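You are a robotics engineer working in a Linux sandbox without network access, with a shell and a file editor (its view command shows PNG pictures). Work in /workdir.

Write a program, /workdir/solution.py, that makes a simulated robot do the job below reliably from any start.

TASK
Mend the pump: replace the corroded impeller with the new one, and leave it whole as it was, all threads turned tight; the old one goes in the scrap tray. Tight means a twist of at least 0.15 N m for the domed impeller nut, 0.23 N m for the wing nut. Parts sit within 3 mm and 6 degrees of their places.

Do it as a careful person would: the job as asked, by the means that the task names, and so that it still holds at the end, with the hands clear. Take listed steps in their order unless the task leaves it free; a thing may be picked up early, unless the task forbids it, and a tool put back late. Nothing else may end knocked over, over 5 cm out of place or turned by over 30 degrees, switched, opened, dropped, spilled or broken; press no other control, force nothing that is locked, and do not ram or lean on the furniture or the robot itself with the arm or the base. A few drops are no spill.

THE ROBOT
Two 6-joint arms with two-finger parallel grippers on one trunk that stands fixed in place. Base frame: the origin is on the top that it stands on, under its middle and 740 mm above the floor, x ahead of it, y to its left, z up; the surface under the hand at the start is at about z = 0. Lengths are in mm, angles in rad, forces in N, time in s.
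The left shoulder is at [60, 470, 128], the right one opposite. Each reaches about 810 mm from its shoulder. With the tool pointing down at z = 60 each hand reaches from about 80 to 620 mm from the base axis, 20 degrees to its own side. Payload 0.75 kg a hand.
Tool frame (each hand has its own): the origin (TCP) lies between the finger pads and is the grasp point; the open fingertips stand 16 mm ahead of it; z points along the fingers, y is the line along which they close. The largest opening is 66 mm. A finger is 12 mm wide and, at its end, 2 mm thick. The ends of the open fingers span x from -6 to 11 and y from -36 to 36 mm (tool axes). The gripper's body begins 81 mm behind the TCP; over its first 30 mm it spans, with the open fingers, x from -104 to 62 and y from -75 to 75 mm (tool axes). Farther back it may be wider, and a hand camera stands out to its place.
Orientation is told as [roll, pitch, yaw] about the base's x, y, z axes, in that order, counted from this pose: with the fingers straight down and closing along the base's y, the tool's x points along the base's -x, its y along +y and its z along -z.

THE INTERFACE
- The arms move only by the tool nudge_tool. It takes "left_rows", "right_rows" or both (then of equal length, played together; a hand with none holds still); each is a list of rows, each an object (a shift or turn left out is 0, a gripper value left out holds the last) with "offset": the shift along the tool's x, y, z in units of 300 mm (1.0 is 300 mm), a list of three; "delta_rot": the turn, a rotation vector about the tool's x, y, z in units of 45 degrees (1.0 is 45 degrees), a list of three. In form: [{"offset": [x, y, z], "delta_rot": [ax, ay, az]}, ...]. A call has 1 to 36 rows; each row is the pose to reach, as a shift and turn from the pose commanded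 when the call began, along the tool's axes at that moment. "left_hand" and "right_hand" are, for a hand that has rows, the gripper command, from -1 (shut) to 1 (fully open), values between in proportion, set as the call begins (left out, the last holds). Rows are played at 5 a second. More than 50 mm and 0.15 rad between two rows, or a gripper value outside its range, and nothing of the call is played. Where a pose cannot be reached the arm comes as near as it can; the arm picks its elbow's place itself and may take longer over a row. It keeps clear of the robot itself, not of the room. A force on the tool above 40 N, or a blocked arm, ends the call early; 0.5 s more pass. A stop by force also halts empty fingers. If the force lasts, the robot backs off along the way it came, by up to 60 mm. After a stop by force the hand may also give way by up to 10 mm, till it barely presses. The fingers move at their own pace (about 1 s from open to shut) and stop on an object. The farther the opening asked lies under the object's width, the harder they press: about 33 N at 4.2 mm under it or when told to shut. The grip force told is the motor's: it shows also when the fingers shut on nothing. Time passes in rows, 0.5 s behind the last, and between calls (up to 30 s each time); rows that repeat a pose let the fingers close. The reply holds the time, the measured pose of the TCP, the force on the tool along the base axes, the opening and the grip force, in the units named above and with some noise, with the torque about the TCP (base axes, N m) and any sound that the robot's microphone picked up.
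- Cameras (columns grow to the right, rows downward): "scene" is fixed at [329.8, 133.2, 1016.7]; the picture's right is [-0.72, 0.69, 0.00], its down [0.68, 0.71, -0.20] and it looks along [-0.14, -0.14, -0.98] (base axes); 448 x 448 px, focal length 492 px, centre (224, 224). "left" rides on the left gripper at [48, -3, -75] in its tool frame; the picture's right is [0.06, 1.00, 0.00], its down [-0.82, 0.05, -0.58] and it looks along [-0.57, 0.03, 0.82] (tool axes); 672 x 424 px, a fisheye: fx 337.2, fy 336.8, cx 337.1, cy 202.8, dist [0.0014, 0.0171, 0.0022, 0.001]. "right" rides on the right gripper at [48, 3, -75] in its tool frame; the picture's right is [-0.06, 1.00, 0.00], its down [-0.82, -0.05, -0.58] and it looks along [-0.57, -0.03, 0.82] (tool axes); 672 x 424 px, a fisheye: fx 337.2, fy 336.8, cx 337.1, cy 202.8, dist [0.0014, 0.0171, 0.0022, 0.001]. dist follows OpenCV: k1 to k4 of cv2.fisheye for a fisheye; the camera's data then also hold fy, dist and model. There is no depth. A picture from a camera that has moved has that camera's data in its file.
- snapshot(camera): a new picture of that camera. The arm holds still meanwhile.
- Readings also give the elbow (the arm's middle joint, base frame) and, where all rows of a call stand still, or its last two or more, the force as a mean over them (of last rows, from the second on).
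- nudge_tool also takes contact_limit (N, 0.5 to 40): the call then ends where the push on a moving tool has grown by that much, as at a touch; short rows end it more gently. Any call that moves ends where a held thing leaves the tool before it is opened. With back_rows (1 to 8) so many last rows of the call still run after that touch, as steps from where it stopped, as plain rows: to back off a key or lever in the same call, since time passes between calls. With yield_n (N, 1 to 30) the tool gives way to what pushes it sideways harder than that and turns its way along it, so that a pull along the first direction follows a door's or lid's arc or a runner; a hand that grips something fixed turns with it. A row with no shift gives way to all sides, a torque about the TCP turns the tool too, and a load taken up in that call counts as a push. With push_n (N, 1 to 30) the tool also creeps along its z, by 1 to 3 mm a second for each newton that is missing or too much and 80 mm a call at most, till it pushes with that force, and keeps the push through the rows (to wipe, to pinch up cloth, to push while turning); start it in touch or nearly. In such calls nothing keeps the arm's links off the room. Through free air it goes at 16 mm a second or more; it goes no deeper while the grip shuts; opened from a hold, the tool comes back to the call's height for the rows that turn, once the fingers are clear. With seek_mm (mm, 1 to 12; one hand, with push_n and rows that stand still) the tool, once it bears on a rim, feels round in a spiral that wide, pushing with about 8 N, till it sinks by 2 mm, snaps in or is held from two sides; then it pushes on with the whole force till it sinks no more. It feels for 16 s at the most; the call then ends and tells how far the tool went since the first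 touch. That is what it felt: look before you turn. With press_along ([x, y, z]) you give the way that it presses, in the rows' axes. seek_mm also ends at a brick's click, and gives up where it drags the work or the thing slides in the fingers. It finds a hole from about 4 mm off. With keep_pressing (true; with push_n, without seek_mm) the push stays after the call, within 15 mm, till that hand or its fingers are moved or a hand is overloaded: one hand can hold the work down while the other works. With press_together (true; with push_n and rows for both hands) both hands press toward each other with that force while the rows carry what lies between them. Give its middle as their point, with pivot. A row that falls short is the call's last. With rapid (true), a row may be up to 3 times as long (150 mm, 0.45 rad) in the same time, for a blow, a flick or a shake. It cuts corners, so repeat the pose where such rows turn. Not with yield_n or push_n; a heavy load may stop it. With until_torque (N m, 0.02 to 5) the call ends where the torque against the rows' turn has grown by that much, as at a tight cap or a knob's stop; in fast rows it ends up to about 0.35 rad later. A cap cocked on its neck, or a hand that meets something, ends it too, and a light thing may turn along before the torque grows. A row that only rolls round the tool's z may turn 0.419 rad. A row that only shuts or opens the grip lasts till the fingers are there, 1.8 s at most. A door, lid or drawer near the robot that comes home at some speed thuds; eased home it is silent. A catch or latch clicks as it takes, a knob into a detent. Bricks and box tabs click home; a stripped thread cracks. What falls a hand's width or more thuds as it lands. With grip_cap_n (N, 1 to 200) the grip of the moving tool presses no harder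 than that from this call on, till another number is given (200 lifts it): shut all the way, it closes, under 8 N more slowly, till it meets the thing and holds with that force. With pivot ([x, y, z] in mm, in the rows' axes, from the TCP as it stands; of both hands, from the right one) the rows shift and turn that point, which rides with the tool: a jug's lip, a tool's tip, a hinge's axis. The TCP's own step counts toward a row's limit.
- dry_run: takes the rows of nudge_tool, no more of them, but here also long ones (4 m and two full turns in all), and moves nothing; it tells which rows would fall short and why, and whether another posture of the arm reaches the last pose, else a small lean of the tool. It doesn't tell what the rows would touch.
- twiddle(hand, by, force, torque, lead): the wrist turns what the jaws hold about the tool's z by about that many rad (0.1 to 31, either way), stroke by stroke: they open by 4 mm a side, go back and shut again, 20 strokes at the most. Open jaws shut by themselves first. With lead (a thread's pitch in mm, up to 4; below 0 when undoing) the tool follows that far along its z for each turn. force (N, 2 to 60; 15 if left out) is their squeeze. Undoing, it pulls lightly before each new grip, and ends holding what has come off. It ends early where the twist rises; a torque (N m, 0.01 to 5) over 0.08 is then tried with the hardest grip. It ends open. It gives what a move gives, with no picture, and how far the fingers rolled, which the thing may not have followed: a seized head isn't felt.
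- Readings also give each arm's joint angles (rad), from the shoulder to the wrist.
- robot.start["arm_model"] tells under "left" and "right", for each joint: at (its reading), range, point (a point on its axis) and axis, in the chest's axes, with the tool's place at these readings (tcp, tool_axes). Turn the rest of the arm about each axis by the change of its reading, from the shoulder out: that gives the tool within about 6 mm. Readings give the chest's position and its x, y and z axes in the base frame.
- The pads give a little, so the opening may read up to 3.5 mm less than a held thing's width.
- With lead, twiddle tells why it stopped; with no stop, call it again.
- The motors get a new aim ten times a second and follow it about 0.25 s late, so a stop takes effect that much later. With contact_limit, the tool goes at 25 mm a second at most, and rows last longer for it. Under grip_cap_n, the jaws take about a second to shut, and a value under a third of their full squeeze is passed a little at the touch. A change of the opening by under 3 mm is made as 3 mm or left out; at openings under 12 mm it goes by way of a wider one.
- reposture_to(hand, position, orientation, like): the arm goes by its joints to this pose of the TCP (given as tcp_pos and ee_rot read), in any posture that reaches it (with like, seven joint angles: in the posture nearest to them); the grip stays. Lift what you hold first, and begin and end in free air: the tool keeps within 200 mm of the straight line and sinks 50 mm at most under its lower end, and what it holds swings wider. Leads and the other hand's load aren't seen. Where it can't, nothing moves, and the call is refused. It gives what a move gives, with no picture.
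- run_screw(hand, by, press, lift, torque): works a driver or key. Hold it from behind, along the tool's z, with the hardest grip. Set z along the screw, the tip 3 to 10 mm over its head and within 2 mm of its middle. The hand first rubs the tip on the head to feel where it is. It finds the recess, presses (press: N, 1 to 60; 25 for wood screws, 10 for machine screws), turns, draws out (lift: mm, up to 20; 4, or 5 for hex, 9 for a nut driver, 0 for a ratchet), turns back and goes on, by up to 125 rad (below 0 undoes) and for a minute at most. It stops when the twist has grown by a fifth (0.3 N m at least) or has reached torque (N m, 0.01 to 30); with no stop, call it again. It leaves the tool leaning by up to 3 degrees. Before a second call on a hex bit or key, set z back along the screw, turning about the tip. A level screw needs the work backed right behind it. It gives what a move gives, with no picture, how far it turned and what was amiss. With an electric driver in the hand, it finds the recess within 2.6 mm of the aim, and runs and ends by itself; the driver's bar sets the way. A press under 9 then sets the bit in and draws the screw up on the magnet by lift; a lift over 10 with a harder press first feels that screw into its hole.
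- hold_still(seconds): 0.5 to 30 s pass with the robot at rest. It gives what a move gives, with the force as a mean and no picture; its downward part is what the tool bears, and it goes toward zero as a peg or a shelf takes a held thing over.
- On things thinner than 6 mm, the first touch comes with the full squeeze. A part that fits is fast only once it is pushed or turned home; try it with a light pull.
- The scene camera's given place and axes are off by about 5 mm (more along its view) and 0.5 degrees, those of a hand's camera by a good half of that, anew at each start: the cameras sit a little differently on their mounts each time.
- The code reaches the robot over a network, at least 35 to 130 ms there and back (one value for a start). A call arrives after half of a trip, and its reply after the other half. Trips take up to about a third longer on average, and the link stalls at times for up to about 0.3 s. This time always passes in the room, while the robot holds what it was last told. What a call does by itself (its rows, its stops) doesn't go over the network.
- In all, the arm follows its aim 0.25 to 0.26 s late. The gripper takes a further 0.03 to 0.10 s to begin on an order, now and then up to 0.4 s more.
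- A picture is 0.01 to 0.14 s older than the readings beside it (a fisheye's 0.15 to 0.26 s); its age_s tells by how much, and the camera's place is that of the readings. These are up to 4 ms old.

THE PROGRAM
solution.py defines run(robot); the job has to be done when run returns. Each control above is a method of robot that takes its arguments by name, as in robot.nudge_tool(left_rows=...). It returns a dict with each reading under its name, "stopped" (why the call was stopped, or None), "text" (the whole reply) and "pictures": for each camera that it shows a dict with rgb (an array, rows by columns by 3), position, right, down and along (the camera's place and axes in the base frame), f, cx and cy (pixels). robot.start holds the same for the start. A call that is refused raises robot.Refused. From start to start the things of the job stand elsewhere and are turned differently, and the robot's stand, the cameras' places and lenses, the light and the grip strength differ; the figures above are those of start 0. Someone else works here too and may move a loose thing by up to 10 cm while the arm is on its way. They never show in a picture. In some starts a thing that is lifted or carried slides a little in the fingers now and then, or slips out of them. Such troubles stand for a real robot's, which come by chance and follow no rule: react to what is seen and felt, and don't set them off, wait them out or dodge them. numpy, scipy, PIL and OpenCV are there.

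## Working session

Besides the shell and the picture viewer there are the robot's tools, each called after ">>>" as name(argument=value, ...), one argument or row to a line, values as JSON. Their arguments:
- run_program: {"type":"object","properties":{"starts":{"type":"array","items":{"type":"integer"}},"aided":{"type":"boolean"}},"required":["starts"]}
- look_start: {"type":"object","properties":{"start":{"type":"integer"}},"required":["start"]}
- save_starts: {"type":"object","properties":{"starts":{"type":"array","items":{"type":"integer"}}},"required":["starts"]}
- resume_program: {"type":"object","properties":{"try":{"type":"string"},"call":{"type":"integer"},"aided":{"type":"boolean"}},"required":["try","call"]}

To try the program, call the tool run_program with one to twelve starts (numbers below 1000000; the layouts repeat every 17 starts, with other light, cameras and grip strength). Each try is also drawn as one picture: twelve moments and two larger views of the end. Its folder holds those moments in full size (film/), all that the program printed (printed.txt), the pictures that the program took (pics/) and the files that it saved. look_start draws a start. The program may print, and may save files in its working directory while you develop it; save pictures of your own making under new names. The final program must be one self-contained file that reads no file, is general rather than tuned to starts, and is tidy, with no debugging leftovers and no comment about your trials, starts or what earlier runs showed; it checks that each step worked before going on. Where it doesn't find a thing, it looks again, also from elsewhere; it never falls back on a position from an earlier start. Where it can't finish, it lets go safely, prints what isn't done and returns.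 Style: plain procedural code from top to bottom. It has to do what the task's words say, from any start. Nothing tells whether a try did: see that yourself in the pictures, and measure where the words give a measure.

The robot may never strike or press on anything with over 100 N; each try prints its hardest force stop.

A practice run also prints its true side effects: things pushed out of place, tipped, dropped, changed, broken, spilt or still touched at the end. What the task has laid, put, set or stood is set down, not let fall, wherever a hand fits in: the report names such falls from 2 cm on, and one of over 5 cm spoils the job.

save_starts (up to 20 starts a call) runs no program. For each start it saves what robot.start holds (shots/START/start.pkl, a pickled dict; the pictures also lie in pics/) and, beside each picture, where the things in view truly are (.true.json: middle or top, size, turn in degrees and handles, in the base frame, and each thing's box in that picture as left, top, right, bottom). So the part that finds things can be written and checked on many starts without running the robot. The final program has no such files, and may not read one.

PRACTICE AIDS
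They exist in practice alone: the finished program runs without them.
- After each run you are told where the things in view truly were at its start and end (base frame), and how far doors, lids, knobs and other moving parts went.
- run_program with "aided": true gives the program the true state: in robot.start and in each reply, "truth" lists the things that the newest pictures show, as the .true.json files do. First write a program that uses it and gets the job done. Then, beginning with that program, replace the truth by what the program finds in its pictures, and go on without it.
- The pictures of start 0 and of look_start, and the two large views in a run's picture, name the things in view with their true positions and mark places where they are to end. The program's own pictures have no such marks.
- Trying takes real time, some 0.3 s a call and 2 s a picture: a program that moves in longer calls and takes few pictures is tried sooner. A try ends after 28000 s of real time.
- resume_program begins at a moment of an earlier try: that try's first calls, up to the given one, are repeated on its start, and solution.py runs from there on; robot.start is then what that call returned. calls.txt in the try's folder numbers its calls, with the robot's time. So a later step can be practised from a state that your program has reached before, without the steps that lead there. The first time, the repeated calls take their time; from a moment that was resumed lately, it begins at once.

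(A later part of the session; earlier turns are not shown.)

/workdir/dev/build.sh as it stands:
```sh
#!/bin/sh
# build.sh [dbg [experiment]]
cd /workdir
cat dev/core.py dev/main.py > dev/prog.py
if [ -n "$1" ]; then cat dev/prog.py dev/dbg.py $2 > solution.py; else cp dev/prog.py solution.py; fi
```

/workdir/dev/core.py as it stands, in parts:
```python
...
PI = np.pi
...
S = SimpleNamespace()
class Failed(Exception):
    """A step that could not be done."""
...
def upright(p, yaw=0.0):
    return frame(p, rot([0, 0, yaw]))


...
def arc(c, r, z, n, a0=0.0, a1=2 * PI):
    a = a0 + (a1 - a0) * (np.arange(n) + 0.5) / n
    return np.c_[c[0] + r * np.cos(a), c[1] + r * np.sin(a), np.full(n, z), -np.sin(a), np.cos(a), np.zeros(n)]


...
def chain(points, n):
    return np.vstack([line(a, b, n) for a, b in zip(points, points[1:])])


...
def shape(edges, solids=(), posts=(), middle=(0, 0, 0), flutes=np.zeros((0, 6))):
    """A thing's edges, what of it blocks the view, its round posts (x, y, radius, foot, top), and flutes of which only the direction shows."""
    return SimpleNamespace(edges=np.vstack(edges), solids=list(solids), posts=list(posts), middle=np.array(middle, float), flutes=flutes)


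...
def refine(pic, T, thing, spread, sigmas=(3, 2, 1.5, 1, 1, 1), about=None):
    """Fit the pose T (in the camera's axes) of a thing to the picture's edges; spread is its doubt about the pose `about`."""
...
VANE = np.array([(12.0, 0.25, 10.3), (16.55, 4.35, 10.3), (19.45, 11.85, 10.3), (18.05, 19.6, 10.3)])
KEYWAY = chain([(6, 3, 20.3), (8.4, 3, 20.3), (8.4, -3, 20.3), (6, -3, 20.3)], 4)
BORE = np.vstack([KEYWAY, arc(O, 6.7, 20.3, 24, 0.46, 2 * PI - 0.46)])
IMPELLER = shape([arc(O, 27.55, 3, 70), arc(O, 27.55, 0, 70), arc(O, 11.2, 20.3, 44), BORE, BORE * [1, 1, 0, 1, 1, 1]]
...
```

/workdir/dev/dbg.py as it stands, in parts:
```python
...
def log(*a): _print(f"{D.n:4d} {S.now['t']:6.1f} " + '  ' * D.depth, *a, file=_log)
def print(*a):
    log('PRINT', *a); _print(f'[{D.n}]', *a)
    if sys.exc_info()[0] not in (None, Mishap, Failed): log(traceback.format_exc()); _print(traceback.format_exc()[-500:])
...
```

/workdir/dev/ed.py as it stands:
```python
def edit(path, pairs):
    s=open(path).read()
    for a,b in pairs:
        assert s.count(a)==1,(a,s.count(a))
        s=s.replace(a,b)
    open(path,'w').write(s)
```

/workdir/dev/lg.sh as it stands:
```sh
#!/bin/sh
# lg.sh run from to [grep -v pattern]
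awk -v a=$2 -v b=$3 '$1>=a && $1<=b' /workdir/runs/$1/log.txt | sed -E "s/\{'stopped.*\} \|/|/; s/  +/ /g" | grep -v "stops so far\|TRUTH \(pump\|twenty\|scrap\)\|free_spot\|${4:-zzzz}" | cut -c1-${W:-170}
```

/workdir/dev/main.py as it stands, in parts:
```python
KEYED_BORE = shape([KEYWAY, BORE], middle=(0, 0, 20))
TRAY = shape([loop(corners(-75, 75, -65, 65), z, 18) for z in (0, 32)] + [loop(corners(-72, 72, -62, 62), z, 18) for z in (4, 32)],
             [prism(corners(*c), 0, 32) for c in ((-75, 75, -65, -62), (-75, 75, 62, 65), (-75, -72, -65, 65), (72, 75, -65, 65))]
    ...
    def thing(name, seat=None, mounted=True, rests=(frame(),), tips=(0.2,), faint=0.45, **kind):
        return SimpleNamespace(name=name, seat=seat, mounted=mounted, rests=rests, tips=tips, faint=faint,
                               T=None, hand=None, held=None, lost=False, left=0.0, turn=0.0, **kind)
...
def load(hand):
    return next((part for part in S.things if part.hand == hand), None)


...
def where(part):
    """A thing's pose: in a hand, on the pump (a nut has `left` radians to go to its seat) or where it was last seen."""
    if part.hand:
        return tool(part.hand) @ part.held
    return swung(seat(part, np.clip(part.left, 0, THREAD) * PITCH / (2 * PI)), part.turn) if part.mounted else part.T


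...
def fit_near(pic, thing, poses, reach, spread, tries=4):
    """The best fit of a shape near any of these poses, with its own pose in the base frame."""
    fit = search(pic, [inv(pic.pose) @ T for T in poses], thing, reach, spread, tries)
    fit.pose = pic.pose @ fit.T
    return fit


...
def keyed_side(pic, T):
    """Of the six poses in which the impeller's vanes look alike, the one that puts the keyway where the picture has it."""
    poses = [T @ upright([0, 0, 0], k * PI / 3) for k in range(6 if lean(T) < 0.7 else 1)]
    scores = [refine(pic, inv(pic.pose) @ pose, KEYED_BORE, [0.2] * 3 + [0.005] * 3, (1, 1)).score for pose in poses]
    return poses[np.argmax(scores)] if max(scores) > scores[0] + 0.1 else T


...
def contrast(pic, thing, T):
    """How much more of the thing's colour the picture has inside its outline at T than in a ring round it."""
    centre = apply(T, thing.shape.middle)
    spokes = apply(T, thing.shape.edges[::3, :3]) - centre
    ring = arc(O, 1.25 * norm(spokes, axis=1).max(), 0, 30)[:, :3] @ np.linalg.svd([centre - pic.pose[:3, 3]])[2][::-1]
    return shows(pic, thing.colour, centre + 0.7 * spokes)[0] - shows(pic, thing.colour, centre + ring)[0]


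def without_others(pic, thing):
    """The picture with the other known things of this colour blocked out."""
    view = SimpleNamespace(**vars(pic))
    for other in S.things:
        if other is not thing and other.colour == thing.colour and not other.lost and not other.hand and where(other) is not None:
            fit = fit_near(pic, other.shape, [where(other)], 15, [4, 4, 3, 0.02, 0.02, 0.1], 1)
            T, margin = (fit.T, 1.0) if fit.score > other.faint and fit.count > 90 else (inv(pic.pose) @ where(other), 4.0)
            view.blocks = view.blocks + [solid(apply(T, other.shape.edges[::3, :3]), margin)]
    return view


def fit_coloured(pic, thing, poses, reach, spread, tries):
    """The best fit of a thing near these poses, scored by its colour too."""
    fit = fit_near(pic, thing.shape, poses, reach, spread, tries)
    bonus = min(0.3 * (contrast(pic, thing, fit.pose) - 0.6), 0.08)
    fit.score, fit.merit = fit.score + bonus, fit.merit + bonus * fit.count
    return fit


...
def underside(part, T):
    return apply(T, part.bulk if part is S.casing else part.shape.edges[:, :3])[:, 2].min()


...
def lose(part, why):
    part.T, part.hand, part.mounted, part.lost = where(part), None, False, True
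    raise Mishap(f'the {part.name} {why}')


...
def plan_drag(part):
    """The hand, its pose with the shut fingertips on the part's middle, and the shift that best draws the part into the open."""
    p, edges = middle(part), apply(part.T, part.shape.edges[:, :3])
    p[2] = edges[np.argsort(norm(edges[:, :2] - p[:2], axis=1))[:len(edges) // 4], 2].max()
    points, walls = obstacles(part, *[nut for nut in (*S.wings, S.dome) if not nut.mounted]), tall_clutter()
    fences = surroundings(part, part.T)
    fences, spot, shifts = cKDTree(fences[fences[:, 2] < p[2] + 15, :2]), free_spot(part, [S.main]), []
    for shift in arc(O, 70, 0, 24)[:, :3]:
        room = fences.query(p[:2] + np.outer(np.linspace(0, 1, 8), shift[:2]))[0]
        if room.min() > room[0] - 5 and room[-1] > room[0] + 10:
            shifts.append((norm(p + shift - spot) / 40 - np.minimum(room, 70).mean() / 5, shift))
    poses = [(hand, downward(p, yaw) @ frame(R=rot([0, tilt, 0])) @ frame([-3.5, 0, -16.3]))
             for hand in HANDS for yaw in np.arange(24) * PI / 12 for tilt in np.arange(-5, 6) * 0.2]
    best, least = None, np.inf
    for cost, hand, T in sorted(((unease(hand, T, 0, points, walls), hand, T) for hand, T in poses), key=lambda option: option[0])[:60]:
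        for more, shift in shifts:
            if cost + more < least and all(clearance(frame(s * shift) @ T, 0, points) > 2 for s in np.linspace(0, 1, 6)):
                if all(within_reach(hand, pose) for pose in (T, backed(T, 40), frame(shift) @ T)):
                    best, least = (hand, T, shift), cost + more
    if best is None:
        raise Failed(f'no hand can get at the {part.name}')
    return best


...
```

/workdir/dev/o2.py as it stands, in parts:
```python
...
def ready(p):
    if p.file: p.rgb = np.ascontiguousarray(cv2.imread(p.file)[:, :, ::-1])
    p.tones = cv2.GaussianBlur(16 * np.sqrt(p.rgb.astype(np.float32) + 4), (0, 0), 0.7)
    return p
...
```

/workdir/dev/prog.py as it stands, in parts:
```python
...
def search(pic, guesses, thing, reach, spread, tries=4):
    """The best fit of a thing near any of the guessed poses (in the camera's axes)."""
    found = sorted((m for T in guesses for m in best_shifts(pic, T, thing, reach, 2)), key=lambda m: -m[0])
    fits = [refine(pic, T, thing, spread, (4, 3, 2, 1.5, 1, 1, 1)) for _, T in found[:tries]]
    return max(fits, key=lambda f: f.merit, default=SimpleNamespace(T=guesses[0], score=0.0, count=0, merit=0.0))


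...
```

View /tmp/m.png

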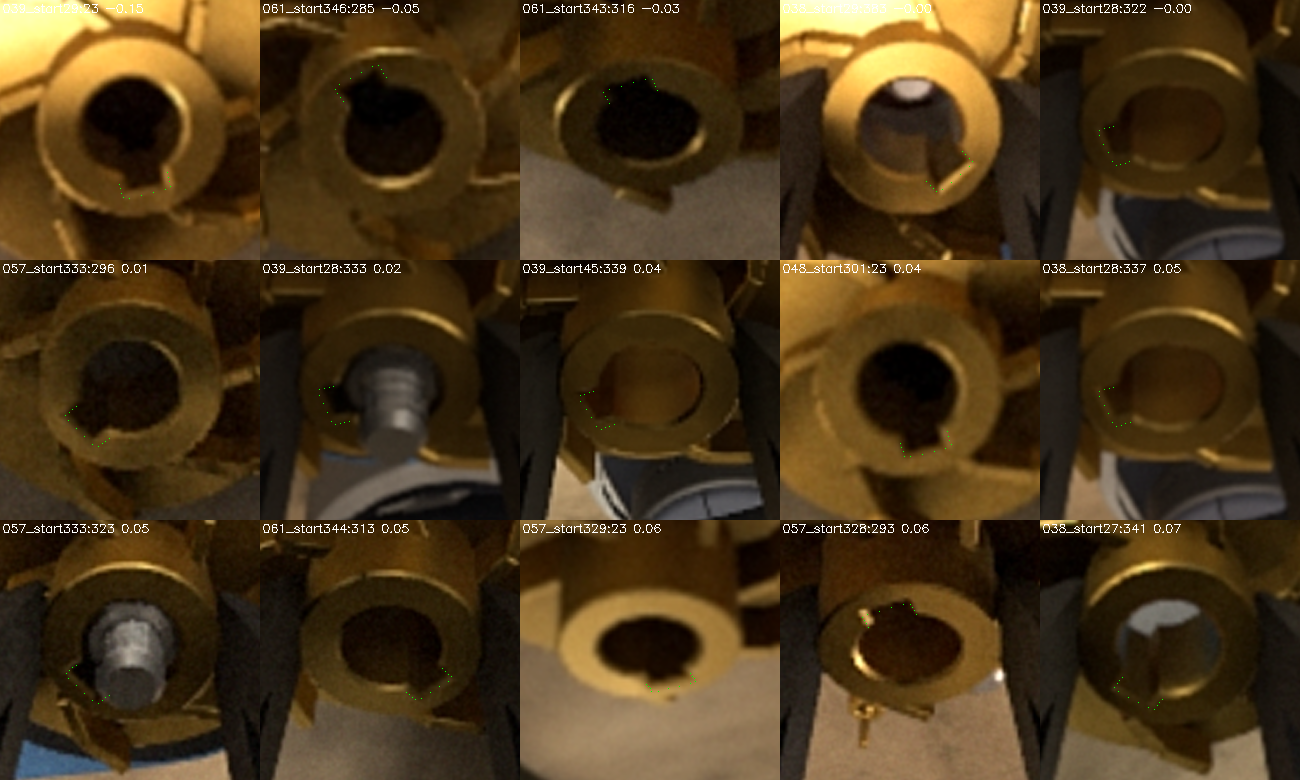

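```bash
cd /workdir/dev; python - <<'EOF'
from ed import edit
edit('core.py', [("KEYWAY = chain([(6, 3, 20.3), (8.4, 3, 20.3), (8.4, -3, 20.3), (6, -3, 20.3)], 4)",
 "KEYWAY = shape([chain([(x, y, 20.3) for x, y in ((6, 3), (8.4, 3), (8.4, 0), (8.4, -3), (6, -3))], 5)], middle=(0, 0, 20))"),
 ("BORE = np.vstack([KEYWAY, arc(", "BORE = np.vstack([KEYWAY.edges, arc(")])
edit('main.py', [("KEYED_BORE = shape([KEYWAY, BORE], middle=(0, 0, 20))\n", ""),
 ("@ pose, KEYED_BORE, ", "@ pose, KEYWAY, "),
 ('''    """The picture with the other known things of this colour blocked out."""
    view = SimpleNamespace(**vars(pic))
    for other in S.things:
        if other is not thing and other.colour == thing.colour and not other.lost and not other.hand and where(other) is not None:
''', '''    """The picture with the known parts blocked out that might be taken for this thing."""
    view = SimpleNamespace(**vars(pic))
    for other in (*S.wings, S.dome, S.old, S.new):
        alike = other.colour == thing.colour or not other.mounted
        if alike and other is not thing and not other.lost and not other.hand and where(other) is not None:
'''),
 ('''    """The best fit of a thing near these poses, scored by its colour too."""
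    fit = fit_near(pic, thing.shape, poses, reach, spread, tries)
    bonus = min(0.3 * (contrast(pic, thing, fit.pose) - 0.6), 0.08)
''', '''    """The best fit of a thing near these poses, scored by its colour too; none that lies sunk in the bench is any good."""
    fit = fit_near(pic, thing.shape, poses, reach, spread, tries)
    bonus = min(0.3 * (contrast(pic, thing, fit.pose) - 0.6), 0.08) - (underside(thing, fit.pose) < -9)
'''),
 ("        raise Failed(f'no hand can get at the {part.name}')\n", "        lose(part, 'lies where no hand can get at it')\n")])
EOF
./build.sh dbg
cat > s33.py <<'EOF'
from o2 import *
cases = pickle.load(open('keyset.pkl', 'rb')); r = []
for pic, T in cases:
    ready(pic)
    r.append([refine(pic, inv(pic.pose) @ T @ upright([0, 0, 0], k * PI / 3), KEYWAY, [0.2] * 3 + [0.005] * 3, (1, 1)).score for k in range(6)])
    pic.rgb = pic.tones = pic.grain = None
r = np.array(r); m = r[:, 0] - r[:, 1:].max(1)
print(len(r), 'margin pct', np.percentile(m, [0, 2, 5, 10, 25, 50]).round(2), 'wrong', (m < 0).sum(), '<.1', (m < 0.1).sum(), 'switch wrong', (m < -0.1).sum(), 'no switch', ((r[:, :1] - r[:, 1:]) < 0.1).mean())
EOF
python s33.py; grep "==== step" ../runs/061_start336/log.txt
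```

```text
410 margin pct [-0.12  0.05  0.09  0.16  0.29  0.45] wrong 4 <.1 25 switch wrong 1 no switch 0.018536585365853658
   0    0.0  ======== step 0 survey cpu 1
  23   85.2  ======== step 1 lay_aside wing nut cpu 33
  99  237.1  ======== step 2 lay_aside wing nut cpu 38
 167  372.3  ======== step 3 lay_aside casing cpu 42
 190  410.6  ======== step 4 lay_aside domed nut cpu 49
 256  540.4  ======== step 5 scrap corroded impeller cpu 54
 279  577.9  ======== step 6 push_on new impeller cpu 58
 309  624.4  ======== step 7 screw_on domed nut cpu 63
 321  653.6  ======== step 8 clear_away cpu 76
```

```bash
cd /workdir/dev; cat > x36.py <<'EOF'
RESUME = ('061_start336', 309)
LAST = 8
EOF
./build.sh dbg dev/x36.py
```

```text
(no output)
```

>>> resume_program(
  try="061_start336",
  call=309,
  aided=true,
)

```text
start 336: the program ran to its end; ended at 821 s after 110 calls; force stops 0; side effects: none; picture: runs/062_start336/film.png
truly, at the start (base frame, mm): new impeller middle [174.0, 224.0, 10.0], turned 54.0 degrees; blue pump casing middle [172.0, 70.0, 125.0], turned -90.0 degrees; domed impeller nut middle [160.0, 70.0, 136.0], turned -90.0 degrees; wing nut middle [160.0, 128.0, 138.0], turned -90.0 degrees; wing nut middle [160.0, 12.0, 138.0], turned -90.0 degrees; corroded impeller middle [160.0, 70.0, 117.0], turned -90.0 degrees; scrap top [167.0, -306.0, 4.0], turned -62.0 degrees; pump leaflet middle [430.0, 74.0, 133.0], turned -106.0 degrees; scrap tray middle [167.0, -306.0, 16.0], turned -62.0 degrees; twenty tooth gear middle [400.0, 350.0, 10.0], turned -82.0 degrees
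truly, at the end (base frame, mm): new impeller middle [160.0, 70.0, 117.0], turned -92.0 degrees; blue pump casing middle [53.0, 209.0, 29.0], turned -90.0 degrees; domed impeller nut middle [160.0, 70.0, 136.0], turned 26.0 degrees; wing nut middle [240.0, 251.0, 11.0], turned 30.0 degrees; wing nut middle [130.0, 288.0, 11.0], turned -61.0 degrees; corroded impeller middle [167.0, -308.0, 14.0], turned -152.0 degrees; scrap top [167.0, -306.0, 4.0], turned -62.0 degrees; pump leaflet middle [430.0, 74.0, 133.0], turned -106.0 degrees; scrap tray middle [167.0, -306.0, 16.0], turned -62.0 degrees; twenty tooth gear middle [400.0, 350.0, 10.0], turned -82.0 degrees
[311] Mishap: the domed nut lies otherwise than it seemed.
[315] Mishap: the domed nut is not where it was.
end t 820.6 calls 419 cpu 13
```

```bash
cd /workdir/dev; cat x35.py; ls -t x*.py | head -12; cat x33.py x34.py; W=200 ./lg.sh 062_start336 316 330
```

```text
RESUME = ('057_start324', 191, 4)
LAST = 5
_take_over = take_over
def take_over(part, hand, T):
    if not hasattr(D, 'done'):
        D.done = 1
        move(hand, frame([4, 4, 3]) @ tool(hand), 5)
        relax(hand, 4, opening=35); relax(hand, 5, opening=0)
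        raise Mishap('test: dropped')
    _take_over(part, hand, T)
x36.py
x35.py
x34.py
x33.py
x32.py
x31.py
x30.py
xe.py
x23.py
xd.py
x22.py
x21.py
RESUME = ('057_start331', 277, 5)
LAST = 7
RESUME = ('057_start324', int(open('/workdir/dev/arg.txt').read()), 9)
LAST = 10
def prepare():
    part = S.wings[0]; hand = S.main
    hold, _ = plan(part, hand, None)
    travel(hand, backed(where(part) @ hold.T, 50), 42); see_loose(look(hand), part)
    travel(hand, backed(where(part) @ hold.T, 20)); see_loose(look(hand), part)
    goal = backed(where(part) @ hold.T, 9)
    move(hand, goal, 6); trim(hand, goal, 1.0)
    relax(hand, 7, opening=0); log(show(hand))
    part.hand, part.held = hand, inv(hold.T); S.arms[hand].grip = 15.7
    try: move(hand, raised(tool(hand), 50), 8)
    except Mishap as m: print('test', m)
    log(show(hand))
 317 642.3 > hunt domed nut
 318 647.8 - travel left [252.8 317.1 225. ] yaw -178.4 lean 0.0 66 => None | l [252.1 319.6 224. ] yaw -178.4 lean 0.3 q6 -2.51 F [-1.9, 0.3, -0.7] T [-0.02, -0.05, 0.06] w 66.1 g 0.1
 319 647.8 fit WING_NUT pic319 score 0.78 n 194 [139.5 288.4 1.4] yaw -59.7 lean 0.6 off [-1.2 -0.5 -1.1 -0.6 0.1 1.6]
 319 647.8 fit WING_NUT pic319 score 0.77 n 189 [250.6 252.3 2.7] yaw 30.4 lean 0.1 off [ 0.6 0.2 0.7 0. -0. 0.2]
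 319 647.8 fit IMPELLER pic319 score 0.00 n 0 [ 178.9 -308.1 6.1] yaw -149.5 lean 0.0 off [ 0. -0. 0. 0. -0. 0.]
 319 647.8 fit DOMED_NUT pic319 score 0.43 n 104 [257.6 340.7 -0.4] yaw -0.0 lean 0.5 off [ 1.1 -0.4 -0.4 -0.2 -0.4 0. ]
 319 647.8 fit DOMED_NUT pic319 score 0.45 n 127 [259.2 333.7 7.7] yaw -170.9 lean 89.3 off 
 319 647.8 fit DOMED_NUT pic319 score 0.33 n 105 [256.7 338.3 19.6] yaw 180.0 lean 0.2 off [0.3 2.8 0.4 0.1 0.1 0. ]
 319 647.8 fit DOMED_NUT pic319 score 0.31 n 82 [213.6 116.6 133.6] yaw -0.0 lean 0.2 off [-2.8 -4.3 7.6 -0.1 0.2 -0. ]
 319 647.8 fit DOMED_NUT pic319 score 0.51 n 129 [232.2 120.9 130.6] yaw 71.8 lean 89.4 off 
 319 647.8 fit DOMED_NUT pic319 score 0.40 n 102 [212.6 113.8 156.7] yaw -180.0 lean 0.0 off [ -3.8 7.2 -10.7 0. -0. -0. ]
 319 647.8 - find domed nut [pic319] [] [222.8 316.2 11.6] 200 => True 
 319 647.8 > inspect domed nut
 320 652.7 - travel left [257.5 340.7 67.6] yaw 180.0 lean 0.0 35 => None | l [257. 340. 67.7] yaw 179.5 lean 0.1 q6 -2.62 F [0.4, -0.4, 0.9] T [-0.01, 0.06, 0.02] w 35.0 g 0.1
 321 652.7 fit WING_NUT pic321 score 0.76 n 102 [140.2 287.9 1.2] yaw -61.8 lean 0.2 off [-0.5 -0.2 -1.3 -0.1 0.1 -0.5]
 321 652.7 fit WING_NUT pic321 score 0.78 n 184 [251.1 251.6 0.8] yaw 30.5 lean 0.5 off [ 0.8 -0.7 -1.1 -0.1 0.5 0.3]
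 321 652.7 fit IMPELLER pic321 score 0.00 n 0 [ 178.9 -308.1 6.1] yaw -149.5 lean 0.0 off [-0. -0. 0. -0. 0. 0.]
 321 652.7 fit DOMED_NUT pic321 score 0.66 n 120 [258.3 340.5 0.6] yaw -0.0 lean 0.3 off [ 0.8 -0.1 1.1 -0.3 -0.2 -0. ]
 321 652.7 fit DOMED_NUT pic321 score 0.66 n 120 [258.3 340.5 0.6] yaw -0.0 lean 0.3 off [ 0.8 -0.1 1. -0.3 -0.2 -0. ]
 321 652.7 fit DOMED_NUT pic321 score 0.30 n 139 [265. 335.6 7.9] yaw -122.7 lean 89.9 off 
 321 652.7 fit DOMED_NUT pic321 score 0.44 n 120 [259.1 340.5 15.8] yaw 180.0 lean 0.2 off [ 1.6 0.2 3.8 0. -0.2 0. ]
 321 652.7 - see_loose pic321 domed nut => True 
 321 652.7 - plan domed nut left None => [ns, 0.87] 
 321 652.7 > take domed nut left ns
 322 660.8 - travel left [258.3 340.6 70.4] yaw -45.0 lean 0.0 35 => None | l [257.9 340.2 69.5] yaw -44.9 lean 0.2 q6 -0.26 F [0.7, -0.9, 0.9] T [-0.01, 0.03, -0.02] w 35.0 g 0.1
 323 660.8 fit WING_NUT pic323 score 0.71 n 131 [140.9 288.3 1.9] yaw -59.5 lean 0.3 off [-0.5 0.7 -0.7 -0.1 -0.2 1.8]
 323 660.8 fit WING_NUT pic323 score 0.00 n 0 [250.1 251.8 2. ] yaw 30.2 lean 0.0 off [-0. 0. 0. -0. -0. 0.]
 323 660.8 fit IMPELLER pic323 score 0.00 n 0 [ 178.9 -308.1 6.1] yaw -149.5 lean 0.0 off [ 0. -0. 0. 0. -0. -0.]
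 323 660.8 fit DOMED_NUT pic323 score 0.51 n 121 [258.7 340.5 0.9] yaw 0.0 lean 0.3 off [ 0.4 -0. 0.3 -0.3 0.2 0. ]
 323 660.8 fit DOMED_NUT pic323 score 0.51 n 121 [258.7 340.5 0.9] yaw 0.0 lean 0.3 off [ 0.4 -0. 0.3 -0.3 0.2 0. ]
 323 660.8 fit DOMED_NUT pic323 score 0.31 n 123 [262.1 350.2 8.8] yaw -29.9 lean 89.8 off 
 323 660.8 fit DOMED_NUT pic323 score 0.33 n 121 [257.6 341.4 18.1] yaw 180.0 lean 0.6 off [-0.7 -0.7 2.6 -0.6 -0.1 0. ]
 323 660.8 - see_loose pic323 domed nut => True 
 324 663.2 - travel left [258.7 340.5 36.7] yaw -45.0 lean 0.0 35 => None | l [259.6 339.5 37.3] yaw -45.0 lean 0.1 q6 -0.26 F [-0.5, 0.3, 1.1] T [0.0, 0.05, 0.03] w 35.0 g 0.0
 325 663.2 fit WING_NUT pic325 score 0.67 n 106 [141.5 288.7 1.7] yaw -60.8 lean 0.6 off [-0.6 1.2 -0.8 0.6 0. 0.5]
 325 663.2 fit WING_NUT pic325 score 0.00 n 0 [250.1 251.8 2. ] yaw 30.2 lean 0.0 off [ 0. -0. -0. 0. 0. -0.]
 325 663.2 fit IMPELLER pic325 score 0.00 n 0 [ 178.9 -308.1 6.1] yaw -149.5 lean 0.0 off [-0. 0. 0. 0. -0. -0.]
 325 663.2 fit DOMED_NUT pic325 score 0.44 n 116 [259. 340.8 0.8] yaw 0.0 lean 0.3 off [ 0.3 0.3 -0.1 0. 0.3 0. ]
 325 663.2 - see_loose pic325 domed nut => True 
 330 669.0 - trim left [259.1 340.8 20.6] yaw -45.0 lean 0.0 1.00 => None | miss [ 0.4 -0.3 -0. 0.1 0.1 0.4]
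```

```bash
cd /workdir/runs; for r in 057 061; do echo $r; cat ${r}_*/log.txt | grep -o "\- \(see_loose\|back_on_pump\) pic[0-9]* .* => \(True\|False\)" | sed 's/pic[0-9]*//' | sort | uniq -c; done; cd ../dev; python - <<'EOF'
import glob,re,numpy as np
for r in ('057','061'):
    best={}
    for f in glob.glob(f'/workdir/runs/{r}_*/log.txt'):
        for l in open(f):
            m=re.search(r'fit (\w+) pic(\d+) score (\S+) n (\d+)',l)
            if m and int(m.group(2))>23:
                k=(m.group(1),f,m.group(2)); best[k]=max(best.get(k,0),float(m.group(3)))
    for n in ('pump','DOMED_NUT','CASING','IMPELLER'):
        v=np.array([s for k,s in best.items() if k[0]==n]); print(r,n,len(v),np.percentile(v,[0,1,3,10,50]).round(2))
EOF
```

```text
057
     11 - back_on_pump  casing => True
      1 - back_on_pump  corroded impeller => True
     11 - back_on_pump  domed nut => True
     11 - back_on_pump  new impeller => True
     22 - back_on_pump  wing nut => True
     37 - see_loose  casing => True
     14 - see_loose  corroded impeller => True
      1 - see_loose  domed nut => False
     50 - see_loose  domed nut => True
     35 - see_loose  new impeller => True
     68 - see_loose  wing nut => True
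061
     11 - back_on_pump  casing => True
     11 - back_on_pump  domed nut => True
     12 - back_on_pump  new impeller => True
     22 - back_on_pump  wing nut => True
      1 - see_loose  casing => False
     38 - see_loose  casing => True
     12 - see_loose  corroded impeller => True
      1 - see_loose  domed nut => False
     42 - see_loose  domed nut => True
     47 - see_loose  new impeller => True
      1 - see_loose  wing nut => False
     71 - see_loose  wing nut => True
057 pump 244 [0.   0.   0.57 0.6  0.67]
057 DOMED_NUT 142 [0.08 0.45 0.47 0.56 0.67]
057 CASING 140 [0.56 0.57 0.59 0.61 0.66]
057 IMPELLER 200 [0.   0.   0.   0.   0.49]
061 pump 253 [0.   0.   0.53 0.59 0.67]
061 DOMED_NUT 130 [0.07 0.44 0.49 0.54 0.66]
061 CASING 144 [0.11 0.44 0.55 0.62 0.66]
061 IMPELLER 227 [0.   0.   0.   0.   0.53]
```

```bash
cd /workdir/dev; sed -i 's/LAST = 5/LAST = 8/' x35.py; ./build.sh dbg dev/x35.py
```

```text
(no output)
```

>>> resume_program(
  try="057_start324",
  call=191,
  aided=true,
)

```text
start 324: the program ran to its end; ended at 1021 s after 285 calls; force stops 0; side effects: none; picture: runs/063_start324/film.png
truly, at the start (base frame, mm): new impeller middle [209.0, -68.0, 10.0], turned 82.0 degrees; blue pump casing middle [171.0, 70.0, 125.0], turned -90.0 degrees; domed impeller nut middle [160.0, 70.0, 136.0], turned -90.0 degrees; wing nut middle [160.0, 128.0, 138.0], turned -90.0 degrees; wing nut middle [160.0, 12.0, 138.0], turned -90.0 degrees; corroded impeller middle [160.0, 70.0, 117.0], turned -90.0 degrees; scrap top [262.0, -269.0, 4.0], turned -115.0 degrees; pump leaflet middle [464.0, 76.0, 133.0], turned -100.0 degrees; scrap tray middle [262.0, -269.0, 16.0], turned -115.0 degrees; twenty tooth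 gear middle [400.0, 350.0, 10.0], turned -82.0 degrees
truly, at the end (base frame, mm): new impeller middle [160.0, 70.0, 117.0], turned -92.0 degrees; blue pump casing middle [73.0, 228.0, 29.0], turned -91.0 degrees; domed impeller nut middle [160.0, 70.0, 136.0], turned -171.0 degrees; wing nut middle [267.0, 210.0, 11.0], turned 60.0 degrees; corroded impeller middle [264.0, -269.0, 14.0], turned -32.0 degrees; scrap top [262.0, -269.0, 4.0], turned -115.0 degrees; pump leaflet middle [464.0, 76.0, 133.0], turned -100.0 degrees; scrap tray middle [262.0, -269.0, 16.0], turned -115.0 degrees; twenty tooth gear middle [400.0, 350.0, 10.0], turned -82.0 degrees
[254] Mishap: test: dropped.
[258] Mishap: the domed nut is no longer on its thread.
[262] Mishap: the domed nut lies where no hand can get at it.
[292] Mishap: the domed nut lies otherwise than it seemed.
[307] Mishap: the domed nut lies otherwise than it seemed.
[320] Mishap: the domed nut has slipped out of the fingers.
end t 1020.9 calls 476 cpu 111
```

```bash
cd /workdir/dev; W=170 ./lg.sh 063_start324 254 375 "fit WING\|fit IMP\|fit pump\|stroke\|shut_on\|trim\|free_spot" | grep -v "fit DOMED" | head -150
```

```text
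 254 521.3 PRINT Mishap: test: dropped.
 254 521.3 > back_off
 256 524.3 > unscrew domed nut
 257 527.9 - travel left [160.8 70.7 199.3] yaw -41.4 lean 0.0 35 => None | l [163.5 70.1 200.7] yaw -41.3 lean 0.1 q6 0.56 F [0.2, 1.6, -0.4] T [-0.01, 0.0, -0.01] w 34.
 258 527.9 - back_on_pump pic258 domed nut => False 
 258 527.9 PRINT Mishap: the domed nut is no longer on its thread.
 258 527.9 > back_off
 258 527.9 > hunt domed nut
 259 532.8 - travel left [145.5 45. 225. ] yaw 59.2 lean 0.0 66 => None | l [146. 45.5 225.2] yaw 58.9 lean 0.4 q6 2.36 F [0.0, 2.9, 0.3] T [0.03, 0.0, -0.01] w 65.5 g 0.
 260 532.8 - back_on_pump pic260 domed nut => False 
 260 532.8 - find domed nut [pic260] [] [160.8 70.8 144.5] 200 => True 
 260 532.8 > inspect domed nut
 261 541.5 - travel left [162.1 80. 166.1] yaw 60.0 lean 0.0 35 => None | l [164.4 79.4 166.6] yaw 60.2 lean 0.1 q6 2.32 F [-0.5, 0.5, 0.7] T [0.01, -0.03, 0.02] w 34.6 g
 262 541.5 - see_loose pic262 domed nut => True 
 262 541.5 - plan domed nut left [180. 270. 0.] => [None, inf] 
 262 541.5 - plan domed nut left [180. 270. 0.] False => [None, inf] 
 262 541.5 - plan domed nut right [ 130. -120. 0.] False => [None, inf] 
 262 541.5 - plan domed nut left [180. 270. 0.] True => [None, inf] 
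 262 541.5 - plan domed nut right [ 130. -120. 0.] True => [None, inf] 
 262 541.5 > drag_out domed nut
 262 541.5 PRINT Mishap: the domed nut lies where no hand can get at it.
 262 541.5 > back_off
 264 550.8 > hunt domed nut
 265 552.5 - travel left [147. 46.2 225. ] yaw 59.4 lean 0.0 66 => None | l [143.9 46.5 224.2] yaw 59.3 lean 0.2 q6 2.37 F [-0.6, 1.9, -0.2] T [-0.01, 0.0, -0.03] w 65.5 
 266 552.5 - back_on_pump pic266 domed nut => False 
 266 552.5 - find domed nut [pic266] [] [162.3 72. 113.4] 200 => True 
 266 552.5 > inspect domed nut
 267 562.5 - travel left [161. 72.2 179.5] yaw 60.0 lean 0.0 35 => None | l [161. 72.8 178.8] yaw 59.8 lean 0.3 q6 2.33 F [0.9, -2.4, 1.1] T [0.02, -0.02, 0.01] w 34.6 g 
 268 562.5 - see_loose pic268 domed nut => True 
 268 562.5 - plan domed nut left [180. 270. 0.] => [None, inf] 
 268 562.5 - plan domed nut left [180. 270. 0.] False => [None, inf] 
 268 562.5 - plan domed nut right [ 130. -120. 0.] False => [None, inf] 
 268 562.5 - plan domed nut left [180. 270. 0.] True => [None, inf] 
 268 562.5 - plan domed nut right [ 130. -120. 0.] True => [None, inf] 
 268 562.5 > drag_out domed nut
 268 562.5 - plan_drag domed nut => [left, [156.8 62.9 159. ] yaw -120.0 lean 11.5, [55.5 42.6 0. ]] 
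 269 575.8 - travel left [153.8 57.7 188.4] yaw -120.0 lean 11.5 0 => None | l [154.4 57.4 189.2] yaw -119.7 lean 11.4 q6 -0.73 F [0.6, 1.9, -1.4] T [-0.03, 0.01, 0.01] w
 270 575.8 - see_loose pic270 domed nut => True 
 274 586.5 > hunt domed nut
 275 590.2 - travel left [246.8 106.7 225. ] yaw 159.3 lean 0.0 66 => None | l [247.1 106. 226.1] yaw 159.4 lean 0.4 q6 -2.45 F [-0.3, -0.2, -0.5] T [-0.02, 0.0, 0.01] w 
 276 590.2 - find domed nut [pic276] [] [218.8 117.4 134.8] 200 => True 
 276 590.2 > inspect domed nut
 278 604.1 - travel left [242.7 291.7 68.2] yaw 30.0 lean 0.0 35 => None | l [242.9 291.8 67.6] yaw 29.9 lean 0.5 q6 1.25 F [0.6, 0.8, 0.7] T [0.04, 0.01, 0.01] w 34.9 g 
 279 604.1 - see_loose pic279 domed nut => True 
 279 604.1 - plan domed nut left [180. 270. 0.] => [None, inf] 
 279 604.1 - plan domed nut left [180. 270. 0.] False => [None, inf] 
 279 604.1 - plan domed nut right [ 130. -120. 0.] False => [None, inf] 
 279 604.1 - plan domed nut left [180. 270. 0.] True => [None, inf] 
 279 604.1 - plan domed nut right [ 130. -120. 0.] True => [None, inf] 
 279 604.1 > drag_out domed nut
 279 604.1 - plan_drag domed nut => [left, [247.2 284.3 39.3] yaw -45.0 lean 0.0, [-69.4 -9.1 0. ]] 
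 280 616.4 - travel left [247.2 284.3 69.3] yaw -45.0 lean 0.0 0 => None | l [246.4 283.7 70.8] yaw -45.2 lean 0.2 q6 -0.05 F [0.1, 0.3, 0.1] T [0.04, 0.01, 0.01] w 0.0 g
 281 616.4 TRUTH shaft seal (160.0, 70.0, 103.0, -90.0, 0)
 281 616.4 - see_loose pic281 domed nut => True 
 283 618.6 TRUTH domed impeller nut (246.0, 286.0, 10.0, 26.0, 91)
 283 618.6 TRUTH wing nut (265.0, 290.0, 11.0, 88.0, 0)
 284 620.7 TRUTH domed impeller nut (238.0, 285.0, 10.0, 25.0, 90)
 285 627.6 > hunt domed nut
 286 633.7 - travel left [169.7 247.8 225. ] yaw 76.2 lean 0.0 66 => None | l [170.7 250.3 224.2] yaw 76.4 lean 0.5 q6 2.40 F [-0.3, 1.4, -1.1] T [0.02, -0.02, -0.05] w 6
 287 633.7 - find domed nut [pic287] [] [176.9 276.9 9.9] 200 => True 
 287 633.7 > inspect domed nut
 288 638.9 - travel left [237.3 285.9 67.5] yaw 60.0 lean 0.0 35 => None | l [238.3 282.3 68.6] yaw 60.1 lean 0.5 q6 1.81 F [-0.1, 0.6, 0.7] T [0.01, -0.01, 0.0] w 34.9 g
 289 638.9 - see_loose pic289 domed nut => True 
 289 638.9 - plan domed nut left [180. 270. 0.] => [None, inf] 
 289 638.9 - plan domed nut left [180. 270. 0.] False => [None, inf] 
 289 638.9 - plan domed nut right [ 130. -120. 0.] False => [None, inf] 
 289 638.9 - plan domed nut left [180. 270. 0.] True => [ns, 46.98] 
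 289 638.9 - plan domed nut right [ 130. -120. 0.] True => [None, inf] 
 289 638.9 > take domed nut left ns
 291 657.3 - travel left [214.9 288.1 67.9] yaw 180.0 lean 17.2 38.97 => None | l [215.5 289. 67.2] yaw 180.0 lean 17.3 q6 -1.87 F [-0.1, 1.1, 0.8] T [0.01, 0.03, 0.0] w 
 292 657.3 - see_loose pic292 domed nut => True 
 292 657.3 PRINT Mishap: the domed nut lies otherwise than it seemed.
 292 657.3 > back_off
 294 665.4 - plan domed nut left [180. 270. 0.] => [None, inf] 
 294 665.4 - plan domed nut left [180. 270. 0.] False => [None, inf] 
 294 665.4 - plan domed nut right [ 130. -120. 0.] False => [None, inf] 
 294 665.4 - plan domed nut left [180. 270. 0.] True => [None, inf] 
 294 665.4 - plan domed nut right [ 130. -120. 0.] True => [None, inf] 
 294 665.4 > drag_out domed nut
 294 665.4 - plan_drag domed nut => [left, [241.1 284.3 39.6] yaw -45.0 lean 0.0, [-69.4 -9.1 0. ]] 
 295 675.0 - travel left [241.1 284.3 69.6] yaw -45.0 lean 0.0 0 => None | l [240.2 283.5 70.7] yaw -45.2 lean 0.3 q6 -0.03 F [0.3, -0.4, 0.5] T [0.03, -0.01, 0.01] w 0.0
 296 675.0 - see_loose pic296 domed nut => True 
 298 677.3 TRUTH domed impeller nut (238.0, 285.0, 10.0, 23.0, 90)
 299 679.1 TRUTH domed impeller nut (236.0, 285.0, 10.0, -155.0, 90)
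 300 685.5 > hunt domed nut
 301 691.3 - travel left [159.2 249.8 225. ] yaw 74.3 lean 0.0 66 => None | l [159.3 252.4 223.7] yaw 74.7 lean 0.7 q6 2.42 F [0.1, 1.6, -1.7] T [-0.02, -0.03, -0.01] w 6
 302 691.3 - find domed nut [pic302] [] [167.3 278.6 15.2] 200 => True 
 302 691.3 > inspect domed nut
 303 696.9 - travel left [235.3 293.9 71. ] yaw 60.0 lean 0.0 35 => None | l [237. 291.6 72. ] yaw 60.2 lean 0.8 q6 1.78 F [0.7, -0.4, 1.5] T [-0.01, 0.03, 0.01] w 34.9 g
 304 696.9 - see_loose pic304 domed nut => True 
 304 696.9 - plan domed nut left [180. 270. 0.] => [None, inf] 
 304 696.9 - plan domed nut left [180. 270. 0.] False => [None, inf] 
 304 696.9 - plan domed nut right [ 130. -120. 0.] False => [None, inf] 
 304 696.9 - plan domed nut left [180. 270. 0.] True => [ns, 45.79] 
 304 696.9 - plan domed nut right [ 130. -120. 0.] True => [None, inf] 
 304 696.9 > take domed nut left ns
 306 720.0 - travel left [211.7 293.4 68.4] yaw 165.0 lean 17.2 39.34 => None | l [211.3 293. 68.2] yaw 164.8 lean 17.7 q6 -2.20 F [-0.1, -0.1, 1.3] T [0.02, 0.04, -0.01]
 307 720.0 - see_loose pic307 domed nut => True 
 307 720.0 PRINT Mishap: the domed nut lies otherwise than it seemed.
 307 720.0 > back_off
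 309 728.0 - plan domed nut left [180. 270. 0.] => [None, inf] 
 309 728.0 - plan domed nut left [180. 270. 0.] False => [None, inf] 
 309 728.0 - plan domed nut right [ 130. -120. 0.] False => [None, inf] 
 309 728.0 - plan domed nut left [180. 270. 0.] True => [ns, 42.56] 
 309 728.0 - plan domed nut right [ 130. -120. 0.] True => [None, inf] 
 309 728.0 > take domed nut left ns
 310 732.7 - travel left [213.4 287.5 70.4] yaw 180.0 lean 17.2 38.25 => None | l [213.7 289.1 70.7] yaw -179.8 lean 17.2 q6 -1.87 F [-0.1, -0.4, 0.9] T [0.01, 0.03, 0.03
 311 732.7 - see_loose pic311 domed nut => True 
 312 739.0 - travel left [223.2 288.6 38.5] yaw 175.5 lean 17.2 38.25 => None | l [223.2 288.2 37.2] yaw 175.3 lean 17.2 q6 -1.93 F [1.0, -0.2, 0.6] T [-0.01, -0.02, 0.05
 313 739.0 - see_loose pic313 domed nut => True 
 318 743.9 TRUTH domed impeller nut (236.0, 284.0, 10.0, -158.0, 90)
 320 745.4 TRUTH domed impeller nut (229.0, 289.0, 55.0, -166.0, 91)
 320 747.6 PRINT Mishap: the domed nut has slipped out of the fingers.
 320 747.6 > back_off
 321 747.6 TRUTH domed impeller nut (226.0, 239.0, 10.0, 83.0, 0)
 322 751.7 > hunt domed nut
 323 754.0 - travel left [254.6 287.2 225. ] yaw 177.3 lean 0.0 66 => None | l [253. 287.9 223.9] yaw 176.9 lean 0.5 q6 -2.48 F [-1.4, 0.6, -1.4] T [-0.01, -0.01, 0.01] w
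 324 754.0 - find domed nut [pic324] [] [224.7 288.6 56.4] 200 => True 
 324 754.0 > inspect domed nut
 325 759.8 - travel left [227.2 239.6 66.7] yaw 180.0 lean 0.0 35 => None | l [229.9 238.4 68.3] yaw -179.8 lean 0.3 q6 -2.24 F [0.1, 0.9, -0.1] T [0.0, 0.02, 0.01] w 34.
 326 759.8 - see_loose pic326 domed nut => True 
 326 759.8 ======== step 5 scrap corroded impeller cpu 95
 326 759.8 - plan corroded impeller right [ 267. -269.8 4. ] => [ns, 2.06] 
 326 759.8 > take corroded impeller right ns
 327 770.6 - travel left [309.8 399.5 320. ] yaw -0.0 lean 0.0 => None | l [308.7 398.9 318.1] yaw -0.0 lean 0.9 q6 0.23 F [-2.1, -0.4, -1.4] T [-0.03, 0.02, -0.02] w 34.
 328 775.0 - travel right [160.7 57. 169.5] yaw 90.6 lean 20.6 42 => None | r [154.7 61.4 171.3] yaw 91.2 lean 20.6 q6 -0.24 F [0.2, 0.1, 1.3] T [-0.01, -0.01, 0.03] w 42
 330 776.7 - travel right [161.2 63.8 152.7] yaw 90.7 lean 20.6 42 => None | r [160. 63.3 152.3] yaw 90.7 lean 20.7 q6 -0.25 F [-0.1, 0.0, 1.3] T [0.0, -0.03, -0.04] w 42
 333 778.6 TRUTH corroded impeller (160.0, 71.0, 117.0, -90.0, 0)
 335 780.2 TRUTH corroded impeller (160.0, 68.0, 139.0, -90.0, 1)
 335 783.6 - target_now corroded impeller [ 267. -269.8 4. ] => [ 267. -269.8 4. ] yaw -30.0 lean 0.0 
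 335 783.6 > hover corroded impeller [ 267. -269.8 4. ] yaw -30.0 lean 0.0 110
 336 783.6 TRUTH corroded impeller (263.0, -270.0, 121.0, -33.0, 1)
 336 788.6 - travel right [ 268.9 -270.8 143.6] yaw 148.8 lean 21.0 => None | r [ 268.4 -269.6 142.2] yaw 148.4 lean 21.9 q6 -2.14 F [1.2, 2.3, -1.3] T [0.05, -0.03, -0.0
 337 788.6 > set_down corroded impeller [ 267. -269.8 4. ] yaw -30.0 lean 0.0
 337 788.6 > hover corroded impeller [ 267. -269.8 4. ] yaw -30.0 lean 0.0 14
 338 788.6 TRUTH corroded impeller (264.0, -272.0, 29.0, -32.0, 0)
 338 791.4 - travel right [ 268.9 -270.5 48.3] yaw 149.1 lean 20.4 => None | r [ 269.1 -270.8 49.8] yaw 149.1 lean 20.4 q6 -2.24 F [-0.3, 0.4, -0.1] T [-0.04, 0.02, -0.03
 340 791.4 TRUTH corroded impeller (263.0, -271.0, 17.0, -32.0, 1)
 341 793.2 TRUTH corroded impeller (264.0, -270.0, 14.0, -32.0, 1)
 342 794.5 TRUTH corroded impeller (264.0, -269.0, 14.0, -32.0, 0)
 342 795.9 - press right 4.50 => None | r [ 269.8 -267.7 34.9] yaw 149.3 lean 20.3 q6 -2.25 F [0.2, -3.0, 12.9] T [0.05, -0.04, 0.03] w 22.1 g 33.4
 342 795.9 > release corroded impeller
 346 800.2 - see_loose pic346 corroded impeller => True 
 347 800.2 ======== step 6 push_on new impeller cpu 100
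 347 800.2 - plan new impeller left None => [ns, 4.25] 
 347 800.2 - plan new impeller right None => [ns, 3.63] 
 347 800.2 > take new impeller left ns
 348 809.4 - travel right [ 310.2 -399.5 320. ] yaw -0.0 lean 0.0 => None | r [ 309.8 -403.9 319.4] yaw -0.6 lean 0.4 q6 0.27 F [-0.7, 0.4, -0.6] T [-0.01, -0.02, 0.04] w
 349 814.3 - travel left [203. -60.7 83.5] yaw -37.3 lean 11.5 42 => None | l [199.9 -61.3 82.2] yaw -37.9 lean 12.1 q6 0.71 F [-0.4, 0.3, 1.0] T [0.02, 0.04, 0.0] w 41.9
 350 814.3 - keyed_side pic350 [212.7 -65.6 -0.1] yaw 83.0 lean 0.7 => [212.7 -65.6 -0.1] yaw 83.0 lean 0.7 
```

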